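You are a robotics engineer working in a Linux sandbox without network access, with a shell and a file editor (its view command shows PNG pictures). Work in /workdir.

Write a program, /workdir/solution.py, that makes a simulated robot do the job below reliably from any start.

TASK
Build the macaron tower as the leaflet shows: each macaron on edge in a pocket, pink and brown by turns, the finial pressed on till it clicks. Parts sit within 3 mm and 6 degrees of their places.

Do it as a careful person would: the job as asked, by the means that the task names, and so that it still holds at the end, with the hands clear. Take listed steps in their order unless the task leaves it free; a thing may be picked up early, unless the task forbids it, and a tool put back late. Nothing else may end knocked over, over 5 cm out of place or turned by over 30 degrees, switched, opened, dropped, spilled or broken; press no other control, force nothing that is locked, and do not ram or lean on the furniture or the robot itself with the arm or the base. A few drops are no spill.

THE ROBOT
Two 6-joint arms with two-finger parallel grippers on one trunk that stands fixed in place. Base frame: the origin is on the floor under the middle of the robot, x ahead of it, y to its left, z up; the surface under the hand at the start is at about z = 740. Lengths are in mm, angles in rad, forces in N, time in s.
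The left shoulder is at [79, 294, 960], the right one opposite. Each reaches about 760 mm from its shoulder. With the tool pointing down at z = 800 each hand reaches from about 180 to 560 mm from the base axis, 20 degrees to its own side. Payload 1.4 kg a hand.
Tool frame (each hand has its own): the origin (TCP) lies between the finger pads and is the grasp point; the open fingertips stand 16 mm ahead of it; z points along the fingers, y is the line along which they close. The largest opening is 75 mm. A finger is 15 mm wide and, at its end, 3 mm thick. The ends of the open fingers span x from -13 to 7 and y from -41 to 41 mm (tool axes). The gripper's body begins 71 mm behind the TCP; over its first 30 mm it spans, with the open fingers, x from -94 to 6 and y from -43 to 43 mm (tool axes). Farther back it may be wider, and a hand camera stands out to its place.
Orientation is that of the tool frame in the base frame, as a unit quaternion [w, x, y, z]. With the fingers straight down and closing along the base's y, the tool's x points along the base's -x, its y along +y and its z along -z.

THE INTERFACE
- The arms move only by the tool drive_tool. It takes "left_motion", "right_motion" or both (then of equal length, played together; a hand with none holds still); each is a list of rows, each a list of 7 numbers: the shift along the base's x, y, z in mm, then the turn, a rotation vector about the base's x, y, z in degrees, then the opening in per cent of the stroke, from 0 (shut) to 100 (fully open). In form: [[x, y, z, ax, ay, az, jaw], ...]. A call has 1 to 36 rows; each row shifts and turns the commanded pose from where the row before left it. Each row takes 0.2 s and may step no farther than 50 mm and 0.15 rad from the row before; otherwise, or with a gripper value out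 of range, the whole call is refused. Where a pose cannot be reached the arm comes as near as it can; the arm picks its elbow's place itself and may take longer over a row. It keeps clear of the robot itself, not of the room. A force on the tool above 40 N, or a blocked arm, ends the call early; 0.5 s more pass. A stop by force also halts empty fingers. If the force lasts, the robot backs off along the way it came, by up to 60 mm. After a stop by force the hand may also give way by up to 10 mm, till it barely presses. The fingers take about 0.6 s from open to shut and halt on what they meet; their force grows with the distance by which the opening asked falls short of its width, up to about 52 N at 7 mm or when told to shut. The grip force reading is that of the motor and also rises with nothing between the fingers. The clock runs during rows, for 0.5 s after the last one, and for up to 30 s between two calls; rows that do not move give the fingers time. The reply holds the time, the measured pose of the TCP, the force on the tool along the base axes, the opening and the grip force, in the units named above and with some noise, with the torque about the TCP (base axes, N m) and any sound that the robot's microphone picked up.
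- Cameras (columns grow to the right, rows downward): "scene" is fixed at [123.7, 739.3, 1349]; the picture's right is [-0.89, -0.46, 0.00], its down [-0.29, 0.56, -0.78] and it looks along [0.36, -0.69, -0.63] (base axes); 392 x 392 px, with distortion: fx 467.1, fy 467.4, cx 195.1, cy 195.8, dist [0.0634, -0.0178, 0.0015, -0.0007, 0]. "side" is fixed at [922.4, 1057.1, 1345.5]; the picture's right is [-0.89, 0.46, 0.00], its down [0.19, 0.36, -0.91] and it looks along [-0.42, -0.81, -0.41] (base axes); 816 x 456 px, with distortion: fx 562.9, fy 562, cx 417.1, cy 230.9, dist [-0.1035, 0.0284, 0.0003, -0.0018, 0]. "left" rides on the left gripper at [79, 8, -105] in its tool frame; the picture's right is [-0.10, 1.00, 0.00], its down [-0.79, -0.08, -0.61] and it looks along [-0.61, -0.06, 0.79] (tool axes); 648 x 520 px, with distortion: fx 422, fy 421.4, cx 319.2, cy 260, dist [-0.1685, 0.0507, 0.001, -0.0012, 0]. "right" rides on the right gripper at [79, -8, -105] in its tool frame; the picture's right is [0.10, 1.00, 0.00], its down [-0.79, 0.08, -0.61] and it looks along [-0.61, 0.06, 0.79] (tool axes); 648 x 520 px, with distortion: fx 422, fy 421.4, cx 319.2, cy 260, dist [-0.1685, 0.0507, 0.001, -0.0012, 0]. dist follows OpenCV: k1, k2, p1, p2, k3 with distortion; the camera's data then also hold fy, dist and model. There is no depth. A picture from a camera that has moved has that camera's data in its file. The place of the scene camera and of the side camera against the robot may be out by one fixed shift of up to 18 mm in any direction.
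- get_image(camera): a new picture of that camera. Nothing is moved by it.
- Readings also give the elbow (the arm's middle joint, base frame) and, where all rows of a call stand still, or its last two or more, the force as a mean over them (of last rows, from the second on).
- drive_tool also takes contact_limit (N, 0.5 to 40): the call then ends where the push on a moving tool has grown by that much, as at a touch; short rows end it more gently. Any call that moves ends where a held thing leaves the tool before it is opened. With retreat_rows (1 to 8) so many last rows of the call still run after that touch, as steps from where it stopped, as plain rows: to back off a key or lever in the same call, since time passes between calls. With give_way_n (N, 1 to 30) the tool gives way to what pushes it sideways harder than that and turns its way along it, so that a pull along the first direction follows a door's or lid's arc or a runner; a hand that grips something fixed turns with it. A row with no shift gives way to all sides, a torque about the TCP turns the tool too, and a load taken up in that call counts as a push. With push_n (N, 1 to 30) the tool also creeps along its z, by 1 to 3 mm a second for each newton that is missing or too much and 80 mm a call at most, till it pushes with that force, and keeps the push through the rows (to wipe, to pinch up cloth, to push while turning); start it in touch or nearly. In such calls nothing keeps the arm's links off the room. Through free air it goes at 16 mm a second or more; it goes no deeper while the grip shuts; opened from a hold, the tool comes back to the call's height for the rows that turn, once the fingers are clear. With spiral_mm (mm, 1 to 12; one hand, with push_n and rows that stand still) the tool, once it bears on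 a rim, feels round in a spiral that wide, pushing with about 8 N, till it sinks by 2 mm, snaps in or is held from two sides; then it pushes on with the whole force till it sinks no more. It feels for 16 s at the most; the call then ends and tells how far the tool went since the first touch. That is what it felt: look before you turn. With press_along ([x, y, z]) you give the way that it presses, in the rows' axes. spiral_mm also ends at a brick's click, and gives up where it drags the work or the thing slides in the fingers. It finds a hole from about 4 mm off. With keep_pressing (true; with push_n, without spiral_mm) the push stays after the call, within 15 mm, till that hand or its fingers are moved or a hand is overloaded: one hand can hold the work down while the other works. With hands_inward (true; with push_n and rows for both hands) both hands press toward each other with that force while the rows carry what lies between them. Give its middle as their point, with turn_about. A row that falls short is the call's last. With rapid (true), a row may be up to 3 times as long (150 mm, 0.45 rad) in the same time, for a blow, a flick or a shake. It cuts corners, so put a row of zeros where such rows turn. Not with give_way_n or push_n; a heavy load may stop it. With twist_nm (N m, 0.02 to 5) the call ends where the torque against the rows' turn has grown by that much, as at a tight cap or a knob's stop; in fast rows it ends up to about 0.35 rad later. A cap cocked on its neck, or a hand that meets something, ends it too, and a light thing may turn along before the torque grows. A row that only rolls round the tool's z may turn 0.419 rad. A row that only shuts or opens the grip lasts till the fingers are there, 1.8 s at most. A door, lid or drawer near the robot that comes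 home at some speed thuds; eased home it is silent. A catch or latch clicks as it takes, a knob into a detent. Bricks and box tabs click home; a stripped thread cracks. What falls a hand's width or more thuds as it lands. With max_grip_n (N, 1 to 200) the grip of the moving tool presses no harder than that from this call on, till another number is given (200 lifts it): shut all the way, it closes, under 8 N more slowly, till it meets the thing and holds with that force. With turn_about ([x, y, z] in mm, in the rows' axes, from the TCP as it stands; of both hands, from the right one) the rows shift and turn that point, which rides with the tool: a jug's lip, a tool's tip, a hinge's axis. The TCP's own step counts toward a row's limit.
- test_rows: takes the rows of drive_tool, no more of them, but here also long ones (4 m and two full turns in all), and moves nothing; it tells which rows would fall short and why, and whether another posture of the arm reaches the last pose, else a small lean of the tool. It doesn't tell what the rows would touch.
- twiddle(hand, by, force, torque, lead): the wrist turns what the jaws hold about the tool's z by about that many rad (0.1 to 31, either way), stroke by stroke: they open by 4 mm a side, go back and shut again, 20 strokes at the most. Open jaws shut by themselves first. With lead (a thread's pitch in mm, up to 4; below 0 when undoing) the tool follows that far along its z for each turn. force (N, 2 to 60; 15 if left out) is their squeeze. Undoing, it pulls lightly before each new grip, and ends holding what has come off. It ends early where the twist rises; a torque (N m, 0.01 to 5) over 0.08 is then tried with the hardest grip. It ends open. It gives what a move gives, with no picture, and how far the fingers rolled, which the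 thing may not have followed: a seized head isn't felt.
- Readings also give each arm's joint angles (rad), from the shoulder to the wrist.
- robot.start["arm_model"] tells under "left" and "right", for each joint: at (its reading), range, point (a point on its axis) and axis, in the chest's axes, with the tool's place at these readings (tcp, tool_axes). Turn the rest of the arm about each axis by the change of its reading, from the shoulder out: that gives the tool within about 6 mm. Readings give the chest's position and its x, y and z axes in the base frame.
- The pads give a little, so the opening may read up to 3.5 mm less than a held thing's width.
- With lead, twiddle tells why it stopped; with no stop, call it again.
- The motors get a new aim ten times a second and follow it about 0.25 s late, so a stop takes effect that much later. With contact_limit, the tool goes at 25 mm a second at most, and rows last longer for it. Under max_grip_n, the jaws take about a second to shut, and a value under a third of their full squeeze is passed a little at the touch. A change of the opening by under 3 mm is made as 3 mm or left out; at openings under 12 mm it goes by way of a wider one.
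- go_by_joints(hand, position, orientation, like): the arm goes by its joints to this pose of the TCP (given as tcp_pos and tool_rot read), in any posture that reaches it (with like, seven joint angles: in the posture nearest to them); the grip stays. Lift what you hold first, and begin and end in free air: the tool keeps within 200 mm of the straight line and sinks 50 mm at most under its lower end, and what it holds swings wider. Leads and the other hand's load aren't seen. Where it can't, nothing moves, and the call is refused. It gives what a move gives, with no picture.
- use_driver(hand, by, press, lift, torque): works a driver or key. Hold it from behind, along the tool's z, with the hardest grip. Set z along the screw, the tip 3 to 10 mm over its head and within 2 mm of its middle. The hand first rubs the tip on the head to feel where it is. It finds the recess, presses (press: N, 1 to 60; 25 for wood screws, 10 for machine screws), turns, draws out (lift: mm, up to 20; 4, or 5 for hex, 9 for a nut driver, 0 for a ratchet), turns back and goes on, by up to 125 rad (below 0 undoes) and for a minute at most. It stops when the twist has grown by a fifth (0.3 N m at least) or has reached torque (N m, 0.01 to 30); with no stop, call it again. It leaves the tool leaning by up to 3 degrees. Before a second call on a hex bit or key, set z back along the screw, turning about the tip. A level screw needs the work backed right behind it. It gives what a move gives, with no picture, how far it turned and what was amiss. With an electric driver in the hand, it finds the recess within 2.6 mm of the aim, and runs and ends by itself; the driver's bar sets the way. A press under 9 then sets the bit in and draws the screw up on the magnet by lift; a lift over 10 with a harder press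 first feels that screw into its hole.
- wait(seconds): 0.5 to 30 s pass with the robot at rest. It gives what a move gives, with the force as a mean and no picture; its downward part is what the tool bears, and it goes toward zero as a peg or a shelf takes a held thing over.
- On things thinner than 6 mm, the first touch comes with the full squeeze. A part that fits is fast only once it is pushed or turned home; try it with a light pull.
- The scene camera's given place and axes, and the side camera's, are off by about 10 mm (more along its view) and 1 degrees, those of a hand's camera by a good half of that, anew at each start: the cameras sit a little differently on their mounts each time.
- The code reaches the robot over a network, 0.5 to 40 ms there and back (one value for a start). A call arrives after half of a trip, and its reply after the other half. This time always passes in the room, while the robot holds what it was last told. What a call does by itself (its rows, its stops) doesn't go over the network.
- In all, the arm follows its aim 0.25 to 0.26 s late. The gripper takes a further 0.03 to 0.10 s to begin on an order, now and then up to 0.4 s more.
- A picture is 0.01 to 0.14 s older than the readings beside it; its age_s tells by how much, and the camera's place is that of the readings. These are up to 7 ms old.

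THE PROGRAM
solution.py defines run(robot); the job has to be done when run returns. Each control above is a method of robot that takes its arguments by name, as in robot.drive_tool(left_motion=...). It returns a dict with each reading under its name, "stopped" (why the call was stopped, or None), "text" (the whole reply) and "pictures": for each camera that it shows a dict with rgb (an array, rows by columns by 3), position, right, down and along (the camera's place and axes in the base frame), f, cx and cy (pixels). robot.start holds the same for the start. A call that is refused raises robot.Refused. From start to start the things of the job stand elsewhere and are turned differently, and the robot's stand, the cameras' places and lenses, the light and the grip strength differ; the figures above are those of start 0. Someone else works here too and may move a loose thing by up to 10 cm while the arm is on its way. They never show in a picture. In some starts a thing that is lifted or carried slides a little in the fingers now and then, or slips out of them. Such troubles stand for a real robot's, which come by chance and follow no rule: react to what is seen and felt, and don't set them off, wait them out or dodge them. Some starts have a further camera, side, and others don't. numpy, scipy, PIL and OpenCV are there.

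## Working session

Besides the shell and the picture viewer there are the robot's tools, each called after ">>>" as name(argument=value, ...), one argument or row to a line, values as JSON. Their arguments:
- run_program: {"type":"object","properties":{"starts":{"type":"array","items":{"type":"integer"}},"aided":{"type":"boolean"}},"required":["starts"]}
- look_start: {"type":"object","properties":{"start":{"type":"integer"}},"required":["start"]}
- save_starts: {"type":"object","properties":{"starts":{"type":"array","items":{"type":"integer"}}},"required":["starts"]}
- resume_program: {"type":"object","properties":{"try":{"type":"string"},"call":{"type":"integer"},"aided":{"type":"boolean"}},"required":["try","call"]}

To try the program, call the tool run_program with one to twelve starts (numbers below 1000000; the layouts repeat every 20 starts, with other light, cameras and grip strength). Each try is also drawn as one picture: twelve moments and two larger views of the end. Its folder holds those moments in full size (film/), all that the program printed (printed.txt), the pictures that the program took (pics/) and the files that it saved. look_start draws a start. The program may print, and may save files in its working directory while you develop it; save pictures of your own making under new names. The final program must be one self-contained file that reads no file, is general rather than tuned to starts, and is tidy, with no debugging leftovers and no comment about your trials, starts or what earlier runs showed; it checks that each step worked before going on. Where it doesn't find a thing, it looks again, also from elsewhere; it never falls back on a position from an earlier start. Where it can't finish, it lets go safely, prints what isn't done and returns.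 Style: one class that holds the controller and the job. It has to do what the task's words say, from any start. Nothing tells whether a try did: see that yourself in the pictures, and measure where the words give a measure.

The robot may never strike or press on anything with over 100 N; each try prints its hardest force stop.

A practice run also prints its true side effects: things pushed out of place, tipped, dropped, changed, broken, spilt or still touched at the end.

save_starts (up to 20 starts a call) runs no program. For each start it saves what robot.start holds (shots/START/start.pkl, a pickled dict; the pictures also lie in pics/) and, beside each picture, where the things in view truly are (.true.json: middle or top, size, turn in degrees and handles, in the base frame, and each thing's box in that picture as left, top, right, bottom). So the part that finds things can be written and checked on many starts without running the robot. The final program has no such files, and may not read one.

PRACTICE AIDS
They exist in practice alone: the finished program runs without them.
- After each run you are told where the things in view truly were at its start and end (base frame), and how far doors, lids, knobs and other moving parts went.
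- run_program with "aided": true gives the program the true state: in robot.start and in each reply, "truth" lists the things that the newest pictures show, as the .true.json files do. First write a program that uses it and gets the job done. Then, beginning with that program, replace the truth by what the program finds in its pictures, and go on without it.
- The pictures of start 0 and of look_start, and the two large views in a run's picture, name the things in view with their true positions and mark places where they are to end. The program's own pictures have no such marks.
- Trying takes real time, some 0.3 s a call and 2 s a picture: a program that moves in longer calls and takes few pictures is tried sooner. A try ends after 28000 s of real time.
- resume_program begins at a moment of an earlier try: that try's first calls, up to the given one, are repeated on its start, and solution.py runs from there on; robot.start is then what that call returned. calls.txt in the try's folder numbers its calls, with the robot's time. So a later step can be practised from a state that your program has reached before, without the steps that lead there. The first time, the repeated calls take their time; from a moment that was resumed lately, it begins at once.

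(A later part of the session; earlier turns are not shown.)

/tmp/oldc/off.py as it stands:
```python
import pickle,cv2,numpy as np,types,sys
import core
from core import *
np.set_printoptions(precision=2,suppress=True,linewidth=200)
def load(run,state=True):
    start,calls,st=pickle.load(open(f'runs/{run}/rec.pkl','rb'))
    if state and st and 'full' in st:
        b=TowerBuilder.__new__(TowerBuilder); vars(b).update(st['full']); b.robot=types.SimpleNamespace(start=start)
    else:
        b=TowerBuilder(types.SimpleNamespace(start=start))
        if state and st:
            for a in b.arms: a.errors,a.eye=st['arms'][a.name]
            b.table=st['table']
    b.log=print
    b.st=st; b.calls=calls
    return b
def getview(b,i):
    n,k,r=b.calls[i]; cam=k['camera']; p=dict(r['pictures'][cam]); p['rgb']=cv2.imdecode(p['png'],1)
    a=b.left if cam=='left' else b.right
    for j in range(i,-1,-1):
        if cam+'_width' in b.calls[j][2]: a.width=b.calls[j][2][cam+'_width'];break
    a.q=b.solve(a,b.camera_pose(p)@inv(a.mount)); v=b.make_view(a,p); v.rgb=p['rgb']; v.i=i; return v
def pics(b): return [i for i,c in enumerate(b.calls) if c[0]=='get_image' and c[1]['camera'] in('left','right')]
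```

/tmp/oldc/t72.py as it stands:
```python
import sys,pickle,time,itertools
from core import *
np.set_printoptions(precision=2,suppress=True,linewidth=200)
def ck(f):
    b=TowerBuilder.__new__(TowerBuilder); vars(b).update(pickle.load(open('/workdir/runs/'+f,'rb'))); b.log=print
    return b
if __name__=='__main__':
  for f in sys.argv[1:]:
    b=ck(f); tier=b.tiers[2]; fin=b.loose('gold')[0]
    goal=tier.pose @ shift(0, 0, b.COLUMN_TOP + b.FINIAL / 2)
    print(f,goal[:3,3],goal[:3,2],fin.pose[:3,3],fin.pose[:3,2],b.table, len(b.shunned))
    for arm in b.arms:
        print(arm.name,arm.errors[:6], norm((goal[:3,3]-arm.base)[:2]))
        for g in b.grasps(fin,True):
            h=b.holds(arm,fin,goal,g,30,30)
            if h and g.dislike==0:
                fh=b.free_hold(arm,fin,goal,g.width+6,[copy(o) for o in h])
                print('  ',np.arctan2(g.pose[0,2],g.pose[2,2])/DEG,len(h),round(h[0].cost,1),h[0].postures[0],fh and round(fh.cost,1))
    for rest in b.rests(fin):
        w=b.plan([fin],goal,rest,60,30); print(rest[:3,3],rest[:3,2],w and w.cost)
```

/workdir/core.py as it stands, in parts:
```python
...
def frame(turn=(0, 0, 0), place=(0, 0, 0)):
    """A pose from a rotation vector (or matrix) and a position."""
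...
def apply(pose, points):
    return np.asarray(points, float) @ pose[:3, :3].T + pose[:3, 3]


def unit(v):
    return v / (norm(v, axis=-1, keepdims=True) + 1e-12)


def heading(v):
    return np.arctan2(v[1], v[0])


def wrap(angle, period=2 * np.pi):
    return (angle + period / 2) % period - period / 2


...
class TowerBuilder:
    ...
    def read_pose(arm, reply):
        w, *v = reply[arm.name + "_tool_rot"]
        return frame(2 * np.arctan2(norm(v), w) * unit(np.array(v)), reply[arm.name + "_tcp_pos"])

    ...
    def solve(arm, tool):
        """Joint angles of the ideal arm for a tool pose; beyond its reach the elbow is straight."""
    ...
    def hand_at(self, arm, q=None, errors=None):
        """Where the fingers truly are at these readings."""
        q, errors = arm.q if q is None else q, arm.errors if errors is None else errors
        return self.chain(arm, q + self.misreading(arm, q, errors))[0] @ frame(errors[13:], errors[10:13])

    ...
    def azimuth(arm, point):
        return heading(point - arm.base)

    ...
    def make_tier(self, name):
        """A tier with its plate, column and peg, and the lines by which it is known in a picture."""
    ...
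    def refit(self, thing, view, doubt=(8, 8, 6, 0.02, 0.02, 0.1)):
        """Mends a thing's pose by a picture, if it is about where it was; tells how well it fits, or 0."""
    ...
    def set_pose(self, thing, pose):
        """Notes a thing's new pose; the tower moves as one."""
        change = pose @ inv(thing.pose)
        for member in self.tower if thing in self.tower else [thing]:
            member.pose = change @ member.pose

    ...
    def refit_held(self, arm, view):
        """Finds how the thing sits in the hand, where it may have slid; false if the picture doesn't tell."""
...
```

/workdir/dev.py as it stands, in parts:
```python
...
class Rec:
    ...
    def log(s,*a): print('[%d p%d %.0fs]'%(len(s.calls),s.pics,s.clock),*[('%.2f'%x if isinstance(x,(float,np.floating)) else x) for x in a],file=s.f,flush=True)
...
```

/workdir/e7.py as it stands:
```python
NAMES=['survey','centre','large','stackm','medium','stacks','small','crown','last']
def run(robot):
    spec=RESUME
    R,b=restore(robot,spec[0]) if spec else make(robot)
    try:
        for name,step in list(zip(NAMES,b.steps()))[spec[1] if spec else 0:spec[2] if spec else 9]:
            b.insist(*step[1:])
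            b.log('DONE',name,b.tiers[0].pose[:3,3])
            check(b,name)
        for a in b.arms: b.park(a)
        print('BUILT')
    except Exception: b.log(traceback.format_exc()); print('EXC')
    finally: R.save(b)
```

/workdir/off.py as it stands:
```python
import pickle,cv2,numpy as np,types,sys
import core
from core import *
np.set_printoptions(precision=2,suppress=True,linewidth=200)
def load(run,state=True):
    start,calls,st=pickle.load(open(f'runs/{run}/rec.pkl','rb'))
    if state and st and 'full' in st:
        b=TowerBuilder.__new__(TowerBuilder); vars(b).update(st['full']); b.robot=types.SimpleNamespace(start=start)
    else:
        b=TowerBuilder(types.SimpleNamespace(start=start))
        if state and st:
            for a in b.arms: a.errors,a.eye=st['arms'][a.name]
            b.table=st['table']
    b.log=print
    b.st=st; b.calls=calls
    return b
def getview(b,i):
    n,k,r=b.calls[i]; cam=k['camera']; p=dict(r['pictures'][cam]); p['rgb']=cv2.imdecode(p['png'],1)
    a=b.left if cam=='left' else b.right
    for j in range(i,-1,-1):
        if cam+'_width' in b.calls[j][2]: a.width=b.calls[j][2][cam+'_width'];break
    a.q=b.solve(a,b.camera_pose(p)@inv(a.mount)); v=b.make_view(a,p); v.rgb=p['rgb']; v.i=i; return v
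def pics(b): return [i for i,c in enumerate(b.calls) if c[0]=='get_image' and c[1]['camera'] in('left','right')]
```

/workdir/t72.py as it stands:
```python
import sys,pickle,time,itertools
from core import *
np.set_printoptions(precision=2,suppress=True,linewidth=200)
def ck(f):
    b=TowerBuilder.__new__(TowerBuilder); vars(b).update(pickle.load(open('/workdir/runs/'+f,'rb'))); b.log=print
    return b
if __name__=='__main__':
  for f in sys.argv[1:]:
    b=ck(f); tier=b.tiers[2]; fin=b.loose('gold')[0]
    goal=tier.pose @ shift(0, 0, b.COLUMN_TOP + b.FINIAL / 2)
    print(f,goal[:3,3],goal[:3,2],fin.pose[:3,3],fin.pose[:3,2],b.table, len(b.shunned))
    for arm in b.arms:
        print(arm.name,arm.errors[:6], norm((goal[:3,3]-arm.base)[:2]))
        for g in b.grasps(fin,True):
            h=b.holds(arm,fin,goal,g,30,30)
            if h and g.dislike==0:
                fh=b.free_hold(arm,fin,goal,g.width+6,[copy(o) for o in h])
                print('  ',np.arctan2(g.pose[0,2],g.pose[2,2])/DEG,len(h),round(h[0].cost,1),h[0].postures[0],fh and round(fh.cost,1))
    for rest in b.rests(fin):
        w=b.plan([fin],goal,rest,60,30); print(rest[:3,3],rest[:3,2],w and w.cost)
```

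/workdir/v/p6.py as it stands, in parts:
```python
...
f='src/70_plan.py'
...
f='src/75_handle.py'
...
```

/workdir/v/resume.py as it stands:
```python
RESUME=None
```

```bash
cd /workdir && export OMP_NUM_THREADS=1 && cat > t87.py <<'P'
# peg aim error of the stacking look under several priors
import sys,re,glob,pickle
from off import *
from t72 import ck
D=[(8,8,6,.02,.02,.1),(8,8,1,.02,.02,.1),(8,8,.4,.02,.02,.1),(8,8,.2,.02,.02,.1),(8,8,.05,.02,.02,.1),(8,8,6,.002,.002,.1),(8,8,.3,.002,.002,.1)]
res=[];names=[]
for run in sys.argv[1:]:
    try: r=load(run,False)
    except Exception as e: continue
    L=open(f'runs/{run}/log.txt').read().split('\n')
    for k,(pre,over) in enumerate((('large','overm'),('medium','overs'))):
        fs=sorted(glob.glob(f'runs/{run}/ck_{over}_*'),key=lambda f:int(f.split('_')[-1][:-4]))
        if not fs: continue
        n=int(fs[0].split('_')[-1][:-4]); row=[]
        tries=[(int(l[1:].split()[0]),float(re.findall(r'-?\d+\.\d*',l.split('pressed 7')[1])[2])) for l in L if 'pressed 7' in l and int(l[1:].split()[0])>n]
        m=next(i for i,t in enumerate(tries) if t[1]<7); c=tries[m][0]
        if len(fs)>1 and c>int(fs[1].split('_')[-1][:-4]): continue
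        b0=ck(glob.glob(f'runs/{run}/ck_{pre}_*')[0][5:])
        b=ck(fs[0][5:]); b.log=lambda *a:0; b.calls=r.calls; b.robot=r.robot
        for t in b.tiers:
            mm=b.make_tier(t.name); vars(t).update({a:v for a,v in vars(mm).items() if a not in('pose','identity')})
        below,tier,arm=b.tiers[k],b.tiers[k+1],b.way.arm
        sunk=b.hand_at(arm,b.solve(arm,b.read_pose(arm,b.calls[c][2])))
        v=getview(b,n-2); b.refit_held(arm,v); hole=apply(sunk@arm.grasp,(0,0,-4))
        move=unit((b.way.put.hand[:3,3]-b.hand_at(arm)[:3,3])*[1,1,0])
        for d in D:
            b.set_pose(below,b0.tiers[k].pose); ok=b.refit(below,v,d)
            peg=apply(below.pose,(0,0,62)); e=hole-peg+[0,0,10]
            row.append([*apply(frame(-b.azimuth(arm,peg)*Z),e),*apply(frame(-heading(move)*Z),e)[:2],ok,arm.side,k,wrap(heading(move)-b.azimuth(arm,peg))])
        res.append(row); names.append(run)
res=np.array(res); pickle.dump((res,names),open('v/t87.pkl','wb'))
for j,d in enumerate(D):
    e=res[:,j]; print(d,'mean',e[:,:5].mean(0),'rms',np.sqrt((e[:,:5]**2).mean(0)),'>2.5:',(norm(e[:,:2],axis=1)>2.5).sum(),'of',len(e),'z',e[:,2].min().round(1),e[:,2].max().round(1),'bad',(e[:,5]==0).sum())
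P
time python3 t87.py $(cd runs; ls -d 039_* 042_* 043_* 044_*)
```

```text
(8, 8, 6, 0.02, 0.02, 0.1) mean [-0.22  0.57  0.62 -0.41  0.72] rms [1.15 1.57 1.65 1.24 1.51] >2.5: 19 of 94 z -2.5 6.7 bad 0
(8, 8, 1, 0.02, 0.02, 0.1) mean [-0.09  0.59  0.25 -0.23  0.68] rms [1.05 1.51 1.   1.17 1.42] >2.5: 13 of 94 z -2.0 3.6 bad 0
(8, 8, 0.4, 0.02, 0.02, 0.1) mean [-0.03  0.62  0.06 -0.15  0.68] rms [1.14 1.51 0.89 1.24 1.43] >2.5: 14 of 94 z -1.9 3.8 bad 0
(8, 8, 0.2, 0.02, 0.02, 0.1) mean [-0.01  0.63  0.02 -0.14  0.68] rms [1.18 1.51 0.92 1.27 1.44] >2.5: 15 of 94 z -2.0 3.9 bad 0
(8, 8, 0.05, 0.02, 0.02, 0.1) mean [-0.01  0.63 -0.   -0.13  0.68] rms [1.2  1.52 0.94 1.28 1.45] >2.5: 15 of 94 z -2.0 4.0 bad 0
(8, 8, 6, 0.002, 0.002, 0.1) mean [-0.    0.46  0.03 -0.13  0.59] rms [1.05 1.39 1.26 1.14 1.32] >2.5: 14 of 94 z -3.6 3.4 bad 0
(8, 8, 0.3, 0.002, 0.002, 0.1) mean [-0.05  0.56  0.01 -0.15  0.66] rms [1.17 1.5  0.91 1.29 1.39] >2.5: 15 of 94 z -2.0 3.8 bad 0
real	1m41.046s
user	1m36.356s
sys	0m1.440s
```

```bash
cd /workdir && ls && wc -l src/* && cat go.sh fin.sh
```

```text
an5.py
an6.py
cmp.py
core.py
dbg.py
dev.py
dr.sh
e10.py
e11.py
e12.py
e5.py
e6.py
e7.py
e8.py
e9.py
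ed.py
fin.sh
fit2.py
fit4.py
go.sh
kin.py
lay.py
lg.sh
lib0.py
lint.py
m.py
mk.sh
off.py
old
pics
pl.py
r.sh
replay.py
rows.py
runs
sh.py
shots
sm.sh
solution.py
src
start0
t1.py
t10.py
t11.py
t12.py
t13.py
t14.py
t15.py
t16.py
t17.py
t18.py
t19.py
t2.py
t20.py
t21.py
t22.py
t23.py
t24.py
t25.py
t26.py
t27.py
t28.py
t29.py
t3.py
t30.py
t31.py
t32.py
t33.py
t4.py
t40.py
t41.py
t42.py
t43.py
t44.py
t45.py
t46.py
t47.py
t48.py
t49.py
t5.py
t50.py
t51.py
t52.py
t53.py
t54.py
t55.py
t56.py
t6.py
t60.py
t61.py
t62.py
t63.py
t64.py
t65.py
t66.py
t67.py
t68.py
t69.py
t7.py
t70.py
t71.py
t72.py
t73.py
t74.py
t75.py
t76.py
t77.py
t78.py
t79.py
t8.py
t80.py
t81.py
t82.py
t83.py
t84.py
t85.py
t86.py
t87.py
t9.py
tidy1.py
v
vis0.py
   137 src/00_head.py
    58 src/10_const.py
    93 src/20_arm.py
   134 src/30_move.py
   291 src/40_see.py
    38 src/45_outline.py
   276 src/50_find.py
   161 src/60_calib.py
   163 src/70_plan.py
   117 src/75_handle.py
   259 src/80_job.py
     4 src/90_run.py
  1731 total
#!/bin/bash
# usage: go.sh ['RUN/ck.pkl',from,to]
cd /workdir; echo "RESUME=${1:-None}" > v/resume.py; ./mk.sh dev.py v/resume.py e7.py
#!/bin/bash
# builds the final solution.py (no logging)
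cd /workdir; cat src/*.py | grep -v '^ *self\.log(\|^ *check(self' > solution.py
python3 -c "import ast;ast.parse(open('solution.py').read())"; grep -n "\.log(\"\|check(\|pickle\|open(" solution.py; wc -l solution.py
```

```bash
cd /workdir && cat src/00_head.py src/10_const.py src/20_arm.py src/30_move.py
```

```text
"""Builds the macaron tower of the leaflet with two soft arms and their hand cameras.

Lengths are in mm, angles in rad and poses are 4 x 4 matrices. Every part is a body of
revolution about its own z axis. The joint readings only bring a hand near its work: each
grasp and each placing is steered by fitting the known shapes to that hand's pictures.
"""
import itertools
from copy import copy
from types import SimpleNamespace

import cv2
import numpy as np
from numpy.linalg import inv, norm
from scipy.optimize import least_squares

X, Y, Z = np.eye(3)
DEG = np.pi / 180


def record(**fields):
    """A bundle of fields that equals only itself."""
    return SimpleNamespace(identity=object(), **fields)


def frame(turn=(0, 0, 0), place=(0, 0, 0)):
    """A pose from a rotation vector (or matrix) and a position."""
    pose = np.eye(4)
    turn = np.asarray(turn, float)
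    pose[:3, :3] = turn if turn.ndim == 2 else cv2.Rodrigues(turn)[0]
    pose[:3, 3] = place
    return pose


def shift(*place):
    return frame(place=np.ravel(place))


def gap(a, b):
    """Shift and turn, along the outer axes, that lead from pose a to pose b."""
    return np.r_[b[:3, 3] - a[:3, 3], cv2.Rodrigues(b[:3, :3] @ a[:3, :3].T)[0].ravel()]


def moved(pose, step):
    """The pose after such a shift and turn."""
    return frame(frame(step[3:])[:3, :3] @ pose[:3, :3], pose[:3, 3] + step[:3])


def apply(pose, points):
    return np.asarray(points, float) @ pose[:3, :3].T + pose[:3, 3]


def unit(v):
    return v / (norm(v, axis=-1, keepdims=True) + 1e-12)


def heading(v):
    return np.arctan2(v[1], v[0])


def wrap(angle, period=2 * np.pi):
    return (angle + period / 2) % period - period / 2


def pointing(place, yaw=0.0, lean=0.0, roll=0.0):
    """Tool pose with the fingers down and tipped by lean toward yaw; unrolled, its camera trails behind."""
    return shift(place) @ frame(yaw * Z) @ frame((np.pi - lean) * Y) @ frame(-roll * Z)


def lying(place, yaw):
    """Pose of a body whose axis is level and points along yaw."""
    return shift(place) @ frame(yaw * Z) @ frame(np.pi / 2 * Y)


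def levelled(pose):
    """The same body, spun about its axis so that its y axis is level."""
    return pose @ frame(np.arctan2(-pose[2, 1], -pose[2, 0]) * Z)


def spins(notch):
    """All turns about z by multiples of this angle."""
    return np.array([frame(a * Z) for a in np.arange(0, 2 * np.pi - 0.01, notch)])


def spun_like(pose, like, notch):
    """The upright pose, spun by the multiple of notch that brings it nearest to like."""
    turn = heading(like[:, 0]) - heading(pose[:, 0])
    return pose @ frame((turn - wrap(turn, notch)) * Z)


def aligned(pose, goal):
    """The body at the goal's place and along the goal's axis, either way round, turned as little as can be."""
    axis = goal[:3, 2] * np.sign(goal[:3, 2] @ pose[:3, 2])
    normal = np.cross(pose[:3, 2], axis)
    return moved(pose, np.r_[goal[:3, 3] - pose[:3, 3], unit(normal) * np.arctan2(norm(normal), pose[:3, 2] @ axis)])


def blur(image, sigma):
    return cv2.GaussianBlur(image, (0, 0), sigma)


def sample(image, pixels):
    """Image values between the pixels."""
    at = np.clip(pixels, -9, 9999).astype(np.float32).reshape(-1, pixels.shape[-2], 2)
    values = cv2.remap(image, at, None, cv2.INTER_LINEAR, borderMode=cv2.BORDER_REPLICATE)
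    return values.reshape(pixels.shape[:-1] + image.shape[2:])


def solid(*profile):
    """A convex body of revolution from its (radius, height) corners, listed upward."""
    corners = np.array([(0, profile[0][1]), *profile, (0, profile[-1][1])], float)
    sides = np.diff(corners, axis=0)
    normals = unit(sides @ [[0, -1], [1, 0]])
    ring = np.exp(2j * np.pi * np.arange(48) / 48)
    skin = np.array([(r * at.real, r * at.imag, z) for r, z in profile for at in ring])
    return record(normals=normals, offsets=(normals * corners[:-1]).sum(1), skin=skin, size=norm(corners, axis=1).max())


def post(radius, low, high):
    return solid((radius, low), (radius, high))


def ball(radius, height):
    return solid(*[(radius * np.cos(a), height + radius * np.sin(a)) for a in np.linspace(-1.45, 1.45, 13)])


def fixture(name, place, *bodies):
    """Something that is only in the way."""
    return record(name=name, colour=None, pose=shift(place), parts=bodies, solids=bodies)


def barrier(name, edge, toward, *profiles):
    """A straight obstacle, as the side of a huge round one; each profile lists (overhang, height) corners."""
    huge = 1e6
    bodies = [solid(*[(huge + out, z) for out, z in corners]) for corners in profiles]
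    return fixture(name, edge - huge * toward, *bodies)


class TowerBuilder:
    """Holds what is known of the arms and of the things on the table, moves the arms and does the job."""

    STROKE, HOVER = 75.0, 42.0  # the widest opening; how far over its work a hand arrives
    PARKED = np.array([0, -0.3, 1.15, 0.45, np.pi / 2, 0])  # an arm raised high above the other one's work
    LEVER = np.array([450.0, 320, 210, 150, 255, 256])  # how much a rad of each joint counts as travel

    FEEL, PRESS = 7, 30  # the pushes in N that set a part on its peg and that click the finial home
    EASE, NOTCH = 3.0, 7.5 * DEG  # how far each finger backs off to let go; the step between the grasps that are tried
    REGRASP, HOPELESS = 2.5, 30.0  # in the planner's costs: putting a thing down on the way; a way not worth trying

    # The tiers, measured from the top of their plates. Pockets lie on a ring, the first one along x. Turned by
    # any multiple of its notch, a tier has a pocket in line with a pink one and one of each tier between.
    TIERS = {"large tier": dict(pockets=8, ring=76.0, rim=98.0, base=26.0, notch=360 * DEG, colours=("pink", "brown")),
             "medium tier": dict(pockets=6, ring=56.0, rim=77.0, base=4.0, notch=30 * DEG, colours=("green",)),
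             "small tier": dict(pockets=3, ring=39.0, rim=60.0, base=4.0, notch=60 * DEG, colours=("yellow",))}
    POCKET, WALL, WALL_TOP = (12.2, 19.4), 2.5, 9.0  # inner half sizes along and across the ring's radius
    PLAY = np.array([0, 2.4, 1.0])  # of a macaron in its pocket: down, along and across
    COLUMN, COLUMN_TOP, PEG_TOP = 11.0, 52.0, 64.0
    PEG = record(parts=[solid((5.9, 52.5), (5.9, 62.6), (3.9, 64.6))])  # as its gold shows above the column
    ROCK = 3.5 * DEG  # how far a tier tilts on its peg under an uneven load
    RADIUS, THICK, TRAY_FLOOR = 20.5, 22.0, 4.0  # of a macaron, and where it stands in its tray
    KNOB, FINIAL = 11.75, 38.2  # the radius and the length of the finial
    CROSSBAR = 166  # how far the trunk's crossbar, which overhangs the table, reaches forward
    LEAFLET = 420  # its width; it stands behind the parts and leans away
    SPACING, SIGHT = 1.2, 600  # between the points at which an outline is looked for; how far off things can be told
    COUNTS = {"pink": 4, "brown": 4, "green": 6, "yellow": 3, "gold": 1}
    HUES = {"pink": 16 * DEG, "brown": 41 * DEG, "gold": 70 * DEG, "yellow": 78 * DEG, "green": 112 * DEG}

    # A finger's cross sections: tool z, x of its far edge, thickness. Its near side is flat.
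    FINGER = np.array([(16, -3.5, 1.0), (-16.8, -29.2, 6.7), (-45, -51.3, 18.2), (-60, -80, 22.5)])
    FINGER_SIDE = 6.0

    def __init__(self, robot):
        self.robot = robot
        self.reply = robot.start
        self.random = np.random.default_rng(0)
        self.table = 740.0
        self.left, self.right = self.arms = [self.make_arm(hand) for hand in ("left", "right")]
        self.tiers = [self.make_tier(name) for name in self.TIERS]
        self.parts, self.tower, self.trays, self.missing, self.sightings = [], [], [], [], []
        chest = robot.start["chest position"][2]
        self.trunk = [barrier("crossbar", self.CROSSBAR * X, X, [(0, chest - 157), (0, chest - 87)])]
        self.trunk += [fixture("shoulder", arm.base, post(48, -46, 90)) for arm in self.arms]
        self.room, self.leaflet, self.area, self.home = [], None, None, None
        self.way, self.shunned, self.clicked = None, [], False

    @property
    def things(self):
        """All that is known to stand around."""
        known = self.tiers + self.parts + self.trays + self.trunk + self.room
        return [thing for thing in known if thing.pose is not None and thing not in (self.left.held, self.right.held)]

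    @property
    def top(self):
        """The highest tier of the tower so far."""
        return [tier for tier in self.tiers if tier in self.tower][-1]

    # ---------------------------------------------------------------- arm model

    def make_arm(self, hand):
        """The arm's chain, laid out at the posture where its forearm and tool point straight ahead."""
        start = self.robot.start
        model, used = start["arm_model"][hand], [0, 1, 3, 4, 5, 6]
        chest = np.array(start["chest position"])
        at, axes = np.array(model["at"])[used], unit(np.array(model["axis"])[used])
        points = np.array(model["point"])[used] + chest
        zero = np.array([0, 0, np.pi / 2, 0, np.pi / 2, 0])
        turned, pivots, signs = np.eye(4), [], []
        for point, axis, angle, along in zip(points, axes, zero - at, (Z, Y, Y, Y, Z, X)):
            pivots.append(apply(turned, point))
            signs.append(np.sign(turned[:3, :3] @ axis @ along))
            turned = turned @ shift(point) @ frame(axis * angle) @ shift(-point)
        pivots.append(apply(turned, np.array(model["tcp"]) + chest))
        pivots[4] = pivots[5] = np.array([pivots[4][0], pivots[4][1], pivots[5][2]])
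        arm = record(name=hand, side=1 if hand == "left" else -1, base=pivots[0], zero=zero,
                     links=np.diff(pivots, axis=0) * [1, 0, 1], signs=np.array(signs),
                     limits=np.array(model["range"])[used], errors=np.zeros(16),
                     held=None, grasp=None, origin=None, jaw=self.STROKE, width=start[hand + "_width"])
        arm.q = self.solve(arm, self.read_pose(arm, start))
        arm.mount = inv(self.read_pose(arm, start)) @ self.camera_pose(start["pictures"][hand])
        arm.eye, arm.optics = arm.mount.copy(), self.optics(start["pictures"][hand])
        return arm

    @staticmethod
    def read_pose(arm, reply):
        w, *v = reply[arm.name + "_tool_rot"]
        return frame(2 * np.arctan2(norm(v), w) * unit(np.array(v)), reply[arm.name + "_tcp_pos"])

    @staticmethod
    def camera_pose(picture):
        u, _, v = np.linalg.svd(np.array([picture["right"], picture["down"], picture["along"]]).T)
        return frame(u @ v, picture["position"])

    @staticmethod
    def chain(arm, q):
        """Tool pose, joint axes and joint places of the ideal arm at the joint angles q."""
        turn, place, axes, places = np.eye(3), arm.base, [], []
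        for axis, sign, angle, link in zip((Z, Y, Y, Y, Z, X), arm.signs, q - arm.zero, arm.links):
            axes.append(turn @ axis * sign)
            places.append(place)
            turn = turn @ cv2.Rodrigues(axis * sign * angle)[0]
            place = place + turn @ link
        return frame(turn @ np.array([[0, 0, 1], [0, 1, 0], [-1, 0, 0]]), place), np.array(axes), np.array(places)

    @staticmethod
    def solve(arm, tool):
        """Joint angles of the ideal arm for a tool pose; beyond its reach the elbow is straight."""
        turn = tool[:3, :3] @ np.array([[0, 0, -1], [0, 1, 0], [1, 0, 0]])
        wrist = tool[:3, 3] - turn @ arm.links[5] - arm.base
        yaw = heading(wrist)
        c, s = np.cos(yaw), np.sin(yaw)
        rest = np.array([[c, s, 0], [-s, c, 0], [0, 0, 1]]) @ turn
        pitch = np.arctan2(-rest[2, 0], rest[0, 0])
        offset, upper, fore, last = arm.links[:4, 0] - 1j * arm.links[:4, 2]
        span = np.hypot(*wrist[:2]) - 1j * wrist[2] - offset - last * np.exp(1j * pitch)
        bend = (abs(span) ** 2 - abs(upper) ** 2 - abs(fore) ** 2) / (2 * abs(upper) * abs(fore))
        elbow = np.arccos(min(max(bend, -1), 1)) - np.angle(fore / upper)
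        shoulder = np.angle(span) - np.angle(upper + fore * np.exp(1j * elbow))
        angles = [yaw, wrap(shoulder), elbow, wrap(pitch - shoulder - elbow), np.arcsin(min(max(rest[1, 0], -1), 1)),
                  np.arctan2(-rest[1, 2], rest[1, 1])]
        return arm.zero + arm.signs * angles

    @staticmethod
    def slack(arm, q):
        """How far the joints are from their limits, and the elbow from being straight."""
        return min((q - arm.limits[:, 0]).min(), (arm.limits[:, 1] - q).min(), (q[2] - 0.55) / 2)

    def weight_torques(self, arm, q):
        """Roughly what gravity asks of the four joints that sag, in N m, beyond a middling posture."""
        tool, axes, places = self.chain(arm, q)
        masses = np.array([1.3, 1.0, 0.5, 0.9])
        middles = np.array([places[1:3].mean(0), places[2:4].mean(0), places[4], apply(tool, (-35, 0, -100))])
        levers = [masses[first:] @ (middles[first:] - places[first + 1]) for first in range(4)]
        torques = np.array([axis[1] * lever[0] - axis[0] * lever[1] for axis, lever in zip(axes[1:], levers)]) / 102
        return torques - [8.5, 4.5, 0, 0]

    def misreading(self, arm, q, errors):
        """True minus read joint angles: an offset for each joint, and the sag under gravity."""
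        return errors[:6] + np.r_[0, errors[6:10] * self.weight_torques(arm, q), 0]

    def hand_at(self, arm, q=None, errors=None):
        """Where the fingers truly are at these readings."""
        q, errors = arm.q if q is None else q, arm.errors if errors is None else errors
        return self.chain(arm, q + self.misreading(arm, q, errors))[0] @ frame(errors[13:], errors[10:13])

    def readings_for(self, arm, hand):
        """The readings at which the fingers truly are at this pose."""
        true = self.solve(arm, hand @ inv(frame(arm.errors[13:], arm.errors[10:13])))
        return true - self.misreading(arm, true - arm.errors[:6], arm.errors)

    # ---------------------------------------------------------------- motion

    def drive(self, arm, steps, jaw=None, **options):
        """Sends the steps as rows, cut to length; a stop that no option asked for is an error."""
        arm.jaw = arm.jaw if jaw is None else float(np.clip(jaw, 0, self.STROKE))
        rows = []
        for step in np.array(steps, float):
            parts = int(max(norm(step[:3]) / 48, norm(step[3:]) / 0.145)) + 1
            row = np.r_[step[:3] / parts, step[3:] / parts / DEG, arm.jaw / self.STROKE * 100]
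            rows += [row.tolist()] * parts
        for first in range(0, len(rows), 36):
            self.reply = self.robot.drive_tool(**{arm.name + "_motion": rows[first:first + 36]}, **options)
            arm.q, arm.width = self.solve(arm, self.read_pose(arm, self.reply)), self.reply[arm.name + "_width"]
            self.clicked |= any(sound in str(self.reply.get("heard")) for sound in ("snap", "click"))
            if self.reply["stopped"] and not {"contact_limit", "push_n"} & set(options):
                raise RuntimeError(f"the {arm.name} arm was stopped: {self.reply['stopped']}")

    def follow(self, arm, path, pace=36.0, rest=2, **options):
        """Runs through these readings from where the arm is, easing in and out; pace is in mm a row."""
        path = np.array([arm.q, *path])
        lengths = np.r_[0, np.cumsum(norm(np.diff(path, axis=0) * self.LEVER, axis=1) + 1e-6)]
        count = int(lengths[-1] / pace) + 3
        speeds = np.minimum(np.minimum(np.arange(1, count + 1), np.arange(count, 0, -1)), 3)
        marks = np.r_[0, np.cumsum(speeds)] / speeds.sum() * lengths[-1]
        poses = [self.chain(arm, q)[0] for q in np.array([np.interp(marks, lengths, angles) for angles in path.T]).T]
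        self.drive(arm, [gap(a, b) for a, b in zip(poses, poses[1:])] + [np.zeros(6)] * rest, **options)

    def straight(self, arm, start, goal):
        """Readings along the straight line between two poses of the hand."""
        step = gap(start, goal)
        count = int(norm(step[:3]) / 12 + norm(step[3:]) / 0.1) + 1
        return [self.readings_for(arm, moved(start, step * at / count)) for at in range(1, count + 1)]

    def raised(self, pose, height):
        """The pose that much higher; from under the crossbar the way up slants forward."""
        return shift(height * (Z + X * np.interp(pose[0, 3] - self.CROSSBAR, (5, 25), (1, 0)))) @ pose

    def upward(self, arm, height):
        """Readings straight up from where the hand is, as far as the arm can follow."""
        hand = self.hand_at(arm)
        path = self.straight(arm, hand, self.raised(hand, height))
        return list(itertools.takewhile(lambda q: self.slack(arm, q) > 0, path))

    def approach(self, arm, goal, heights, **options):
        """Brings the hand to these heights above the goal; each call also mends part of the error left so far."""
        last = self.hand_at(arm)[2, 3] - goal[2, 3]
        for height in heights:
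            was, aim = (self.chain(arm, self.readings_for(arm, self.raised(goal, up)))[0] for up in (last, height))
            error = gap(self.chain(arm, arm.q)[0], was)
            if norm(error[:3]) > 25:
                raise RuntimeError(f"the {arm.name} hand is too far off its work")
            gains = [np.interp(norm(error[:3]), (1, 3), (0.6, 0.95)),
                     np.interp(norm(error[3:]), (0.01, 0.03), (0.3, 0.9))]
            step = gap(was, aim) + error * np.repeat(gains, 3)
            count = 2 + int(norm(step[:3]) / 9 + norm(step[3:]) / 0.06)
            self.drive(arm, [step / count] * count + [np.zeros(6)] * (count > 2), **options)
            last = height

    def hand_points(self, arm, width):
        """Points on the fingers, the gripper's body and the camera with its stalk."""
        body = np.mgrid[-94:7:12.5, -48:49:12, -92:-66:25].reshape(3, -1).T
        motor = [(-44 + 32 * np.cos(a), 32 * np.sin(a), z) for a in np.arange(0, 6.2, 0.52) for z in (-130, -170, -210)]
        camera = apply(arm.mount, np.mgrid[-13:14:13, -13:14:13, -38:-11:13].reshape(3, -1).T)
        stalk = np.linspace((-10, 0, -119), (80, 0, -119), 8)
        return np.vstack([self.finger_points(width, np.linspace(16, -66, 16)), body, motor, camera, stalk])

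    def clearance(self, arm, postures, points, ignore=(), sunk=0.0):
        """How near these points of the hand, and the wrist, come to the table and the things in each posture."""
        clouds, around = [], 38 * np.vstack([np.eye(3), -np.eye(3)])
        for q in postures:
            _, axes, places = self.chain(arm, q + self.misreading(arm, q, arm.errors))
            hand, wrist = apply(self.hand_at(arm, q), points), places[4] - 70 * axes[4]
            clouds.append(np.vstack([hand, wrist + around, places[3] + around]))
        clouds = np.array(clouds)
        nearest = clouds[..., 2] - self.table + sunk
        for thing in self.things:
            if thing not in ignore:
                near = norm(clouds - thing.pose[:3, 3], axis=-1) < max(body.size for body in thing.solids) + 30
                if near.any():
                    nearest[near] = np.minimum(nearest[near], self.distance(clouds[near], [thing]))
        return nearest.min(1)

    def travel(self, arm, goal, rise=0.0, **options):
        """Goes straight up by rise and then to a pose."""
        lead = self.upward(arm, rise) if rise else []
        path = self.find_path(arm, lead[-1] if lead else arm.q, self.readings_for(arm, goal), options.get("jaw", 0))
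        if path is None:
            raise RuntimeError(f"the {arm.name} arm has no free way")
        self.follow(arm, [*lead, *path[1:]], **options)

    def find_path(self, arm, begin, end, jaw=0.0):
        """Readings from one posture to another, with the arm lifted and swung to clear all things; or None."""
        points = self.hand_points(arm, max(arm.width, jaw))
        if arm.held:
            points = np.vstack([points] + [apply(arm.grasp, body.skin[::3]) for body in arm.held.solids])

        def spare(path):
            """The room beyond a margin that grows from both ends of the path; nearly touching counts tenfold."""
            room = self.clearance(arm, path, points)
            gone = np.r_[0, np.cumsum(norm(np.diff(path, axis=0) * self.LEVER, axis=1))]
            margin = np.minimum(22, np.minimum(room[0] + 0.2 * gone, room[-1] + 0.2 * (gone[-1] - gone)) - 2)
            return (room - margin).min() + 10 * min(0, room.min() - min(5, room[0] - 3, room[-1] - 3))

        at = np.linspace(0, 1, 121)[:, None]
        across, arch = np.clip(1.4 * at - 0.2, 0, 1), np.minimum(1, 4 * np.minimum(at, 1 - at))
        detours = itertools.product(np.arange(0, 0.75, 0.07), (0, 0.2, 0.4, -0.3), (0, 0.25, -0.2, -0.4))
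        best = (-22, None)
        for lift, draw, swing in sorted(detours, key=lambda detour: np.abs(detour).sum()):
            bulge = arch * [arm.side * swing, -lift - draw, draw, 0.6 * lift, 0, 0]
            path = begin + (end - begin) * (across if lift else at) + bulge
            path[1:-1] = np.clip(path[1:-1], np.minimum(arm.limits[:, 0] + 0.03, np.minimum(begin, end)),
                                 np.maximum(arm.limits[:, 1] - 0.03, np.maximum(begin, end)))
            if spare(path[::8]) > best[0] + 1:
                best = max(best, (spare(path), path), key=lambda rated: rated[0])
            if best[0] > -1:
                break
        return best[1]

    @staticmethod
    def azimuth(arm, point):
        return heading(point - arm.base)

    def above(self, arm, yaw, reach, height, lean=0.0, roll=0.0):
        """A pose of the hand over the table, told from its own shoulder; yaw and roll count outward."""
        place = np.r_[arm.base[:2] + reach * np.array([np.cos(yaw), np.sin(yaw * arm.side)]), self.table + height]
        return pointing(place, yaw * arm.side, lean, roll * arm.side)

    def park(self, arm):
        if norm(arm.q - self.PARKED) > 0.3:
            self.travel(arm, self.hand_at(arm, self.PARKED), rest=0)

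    def other(self, arm):
        return self.left if arm is self.right else self.right
```

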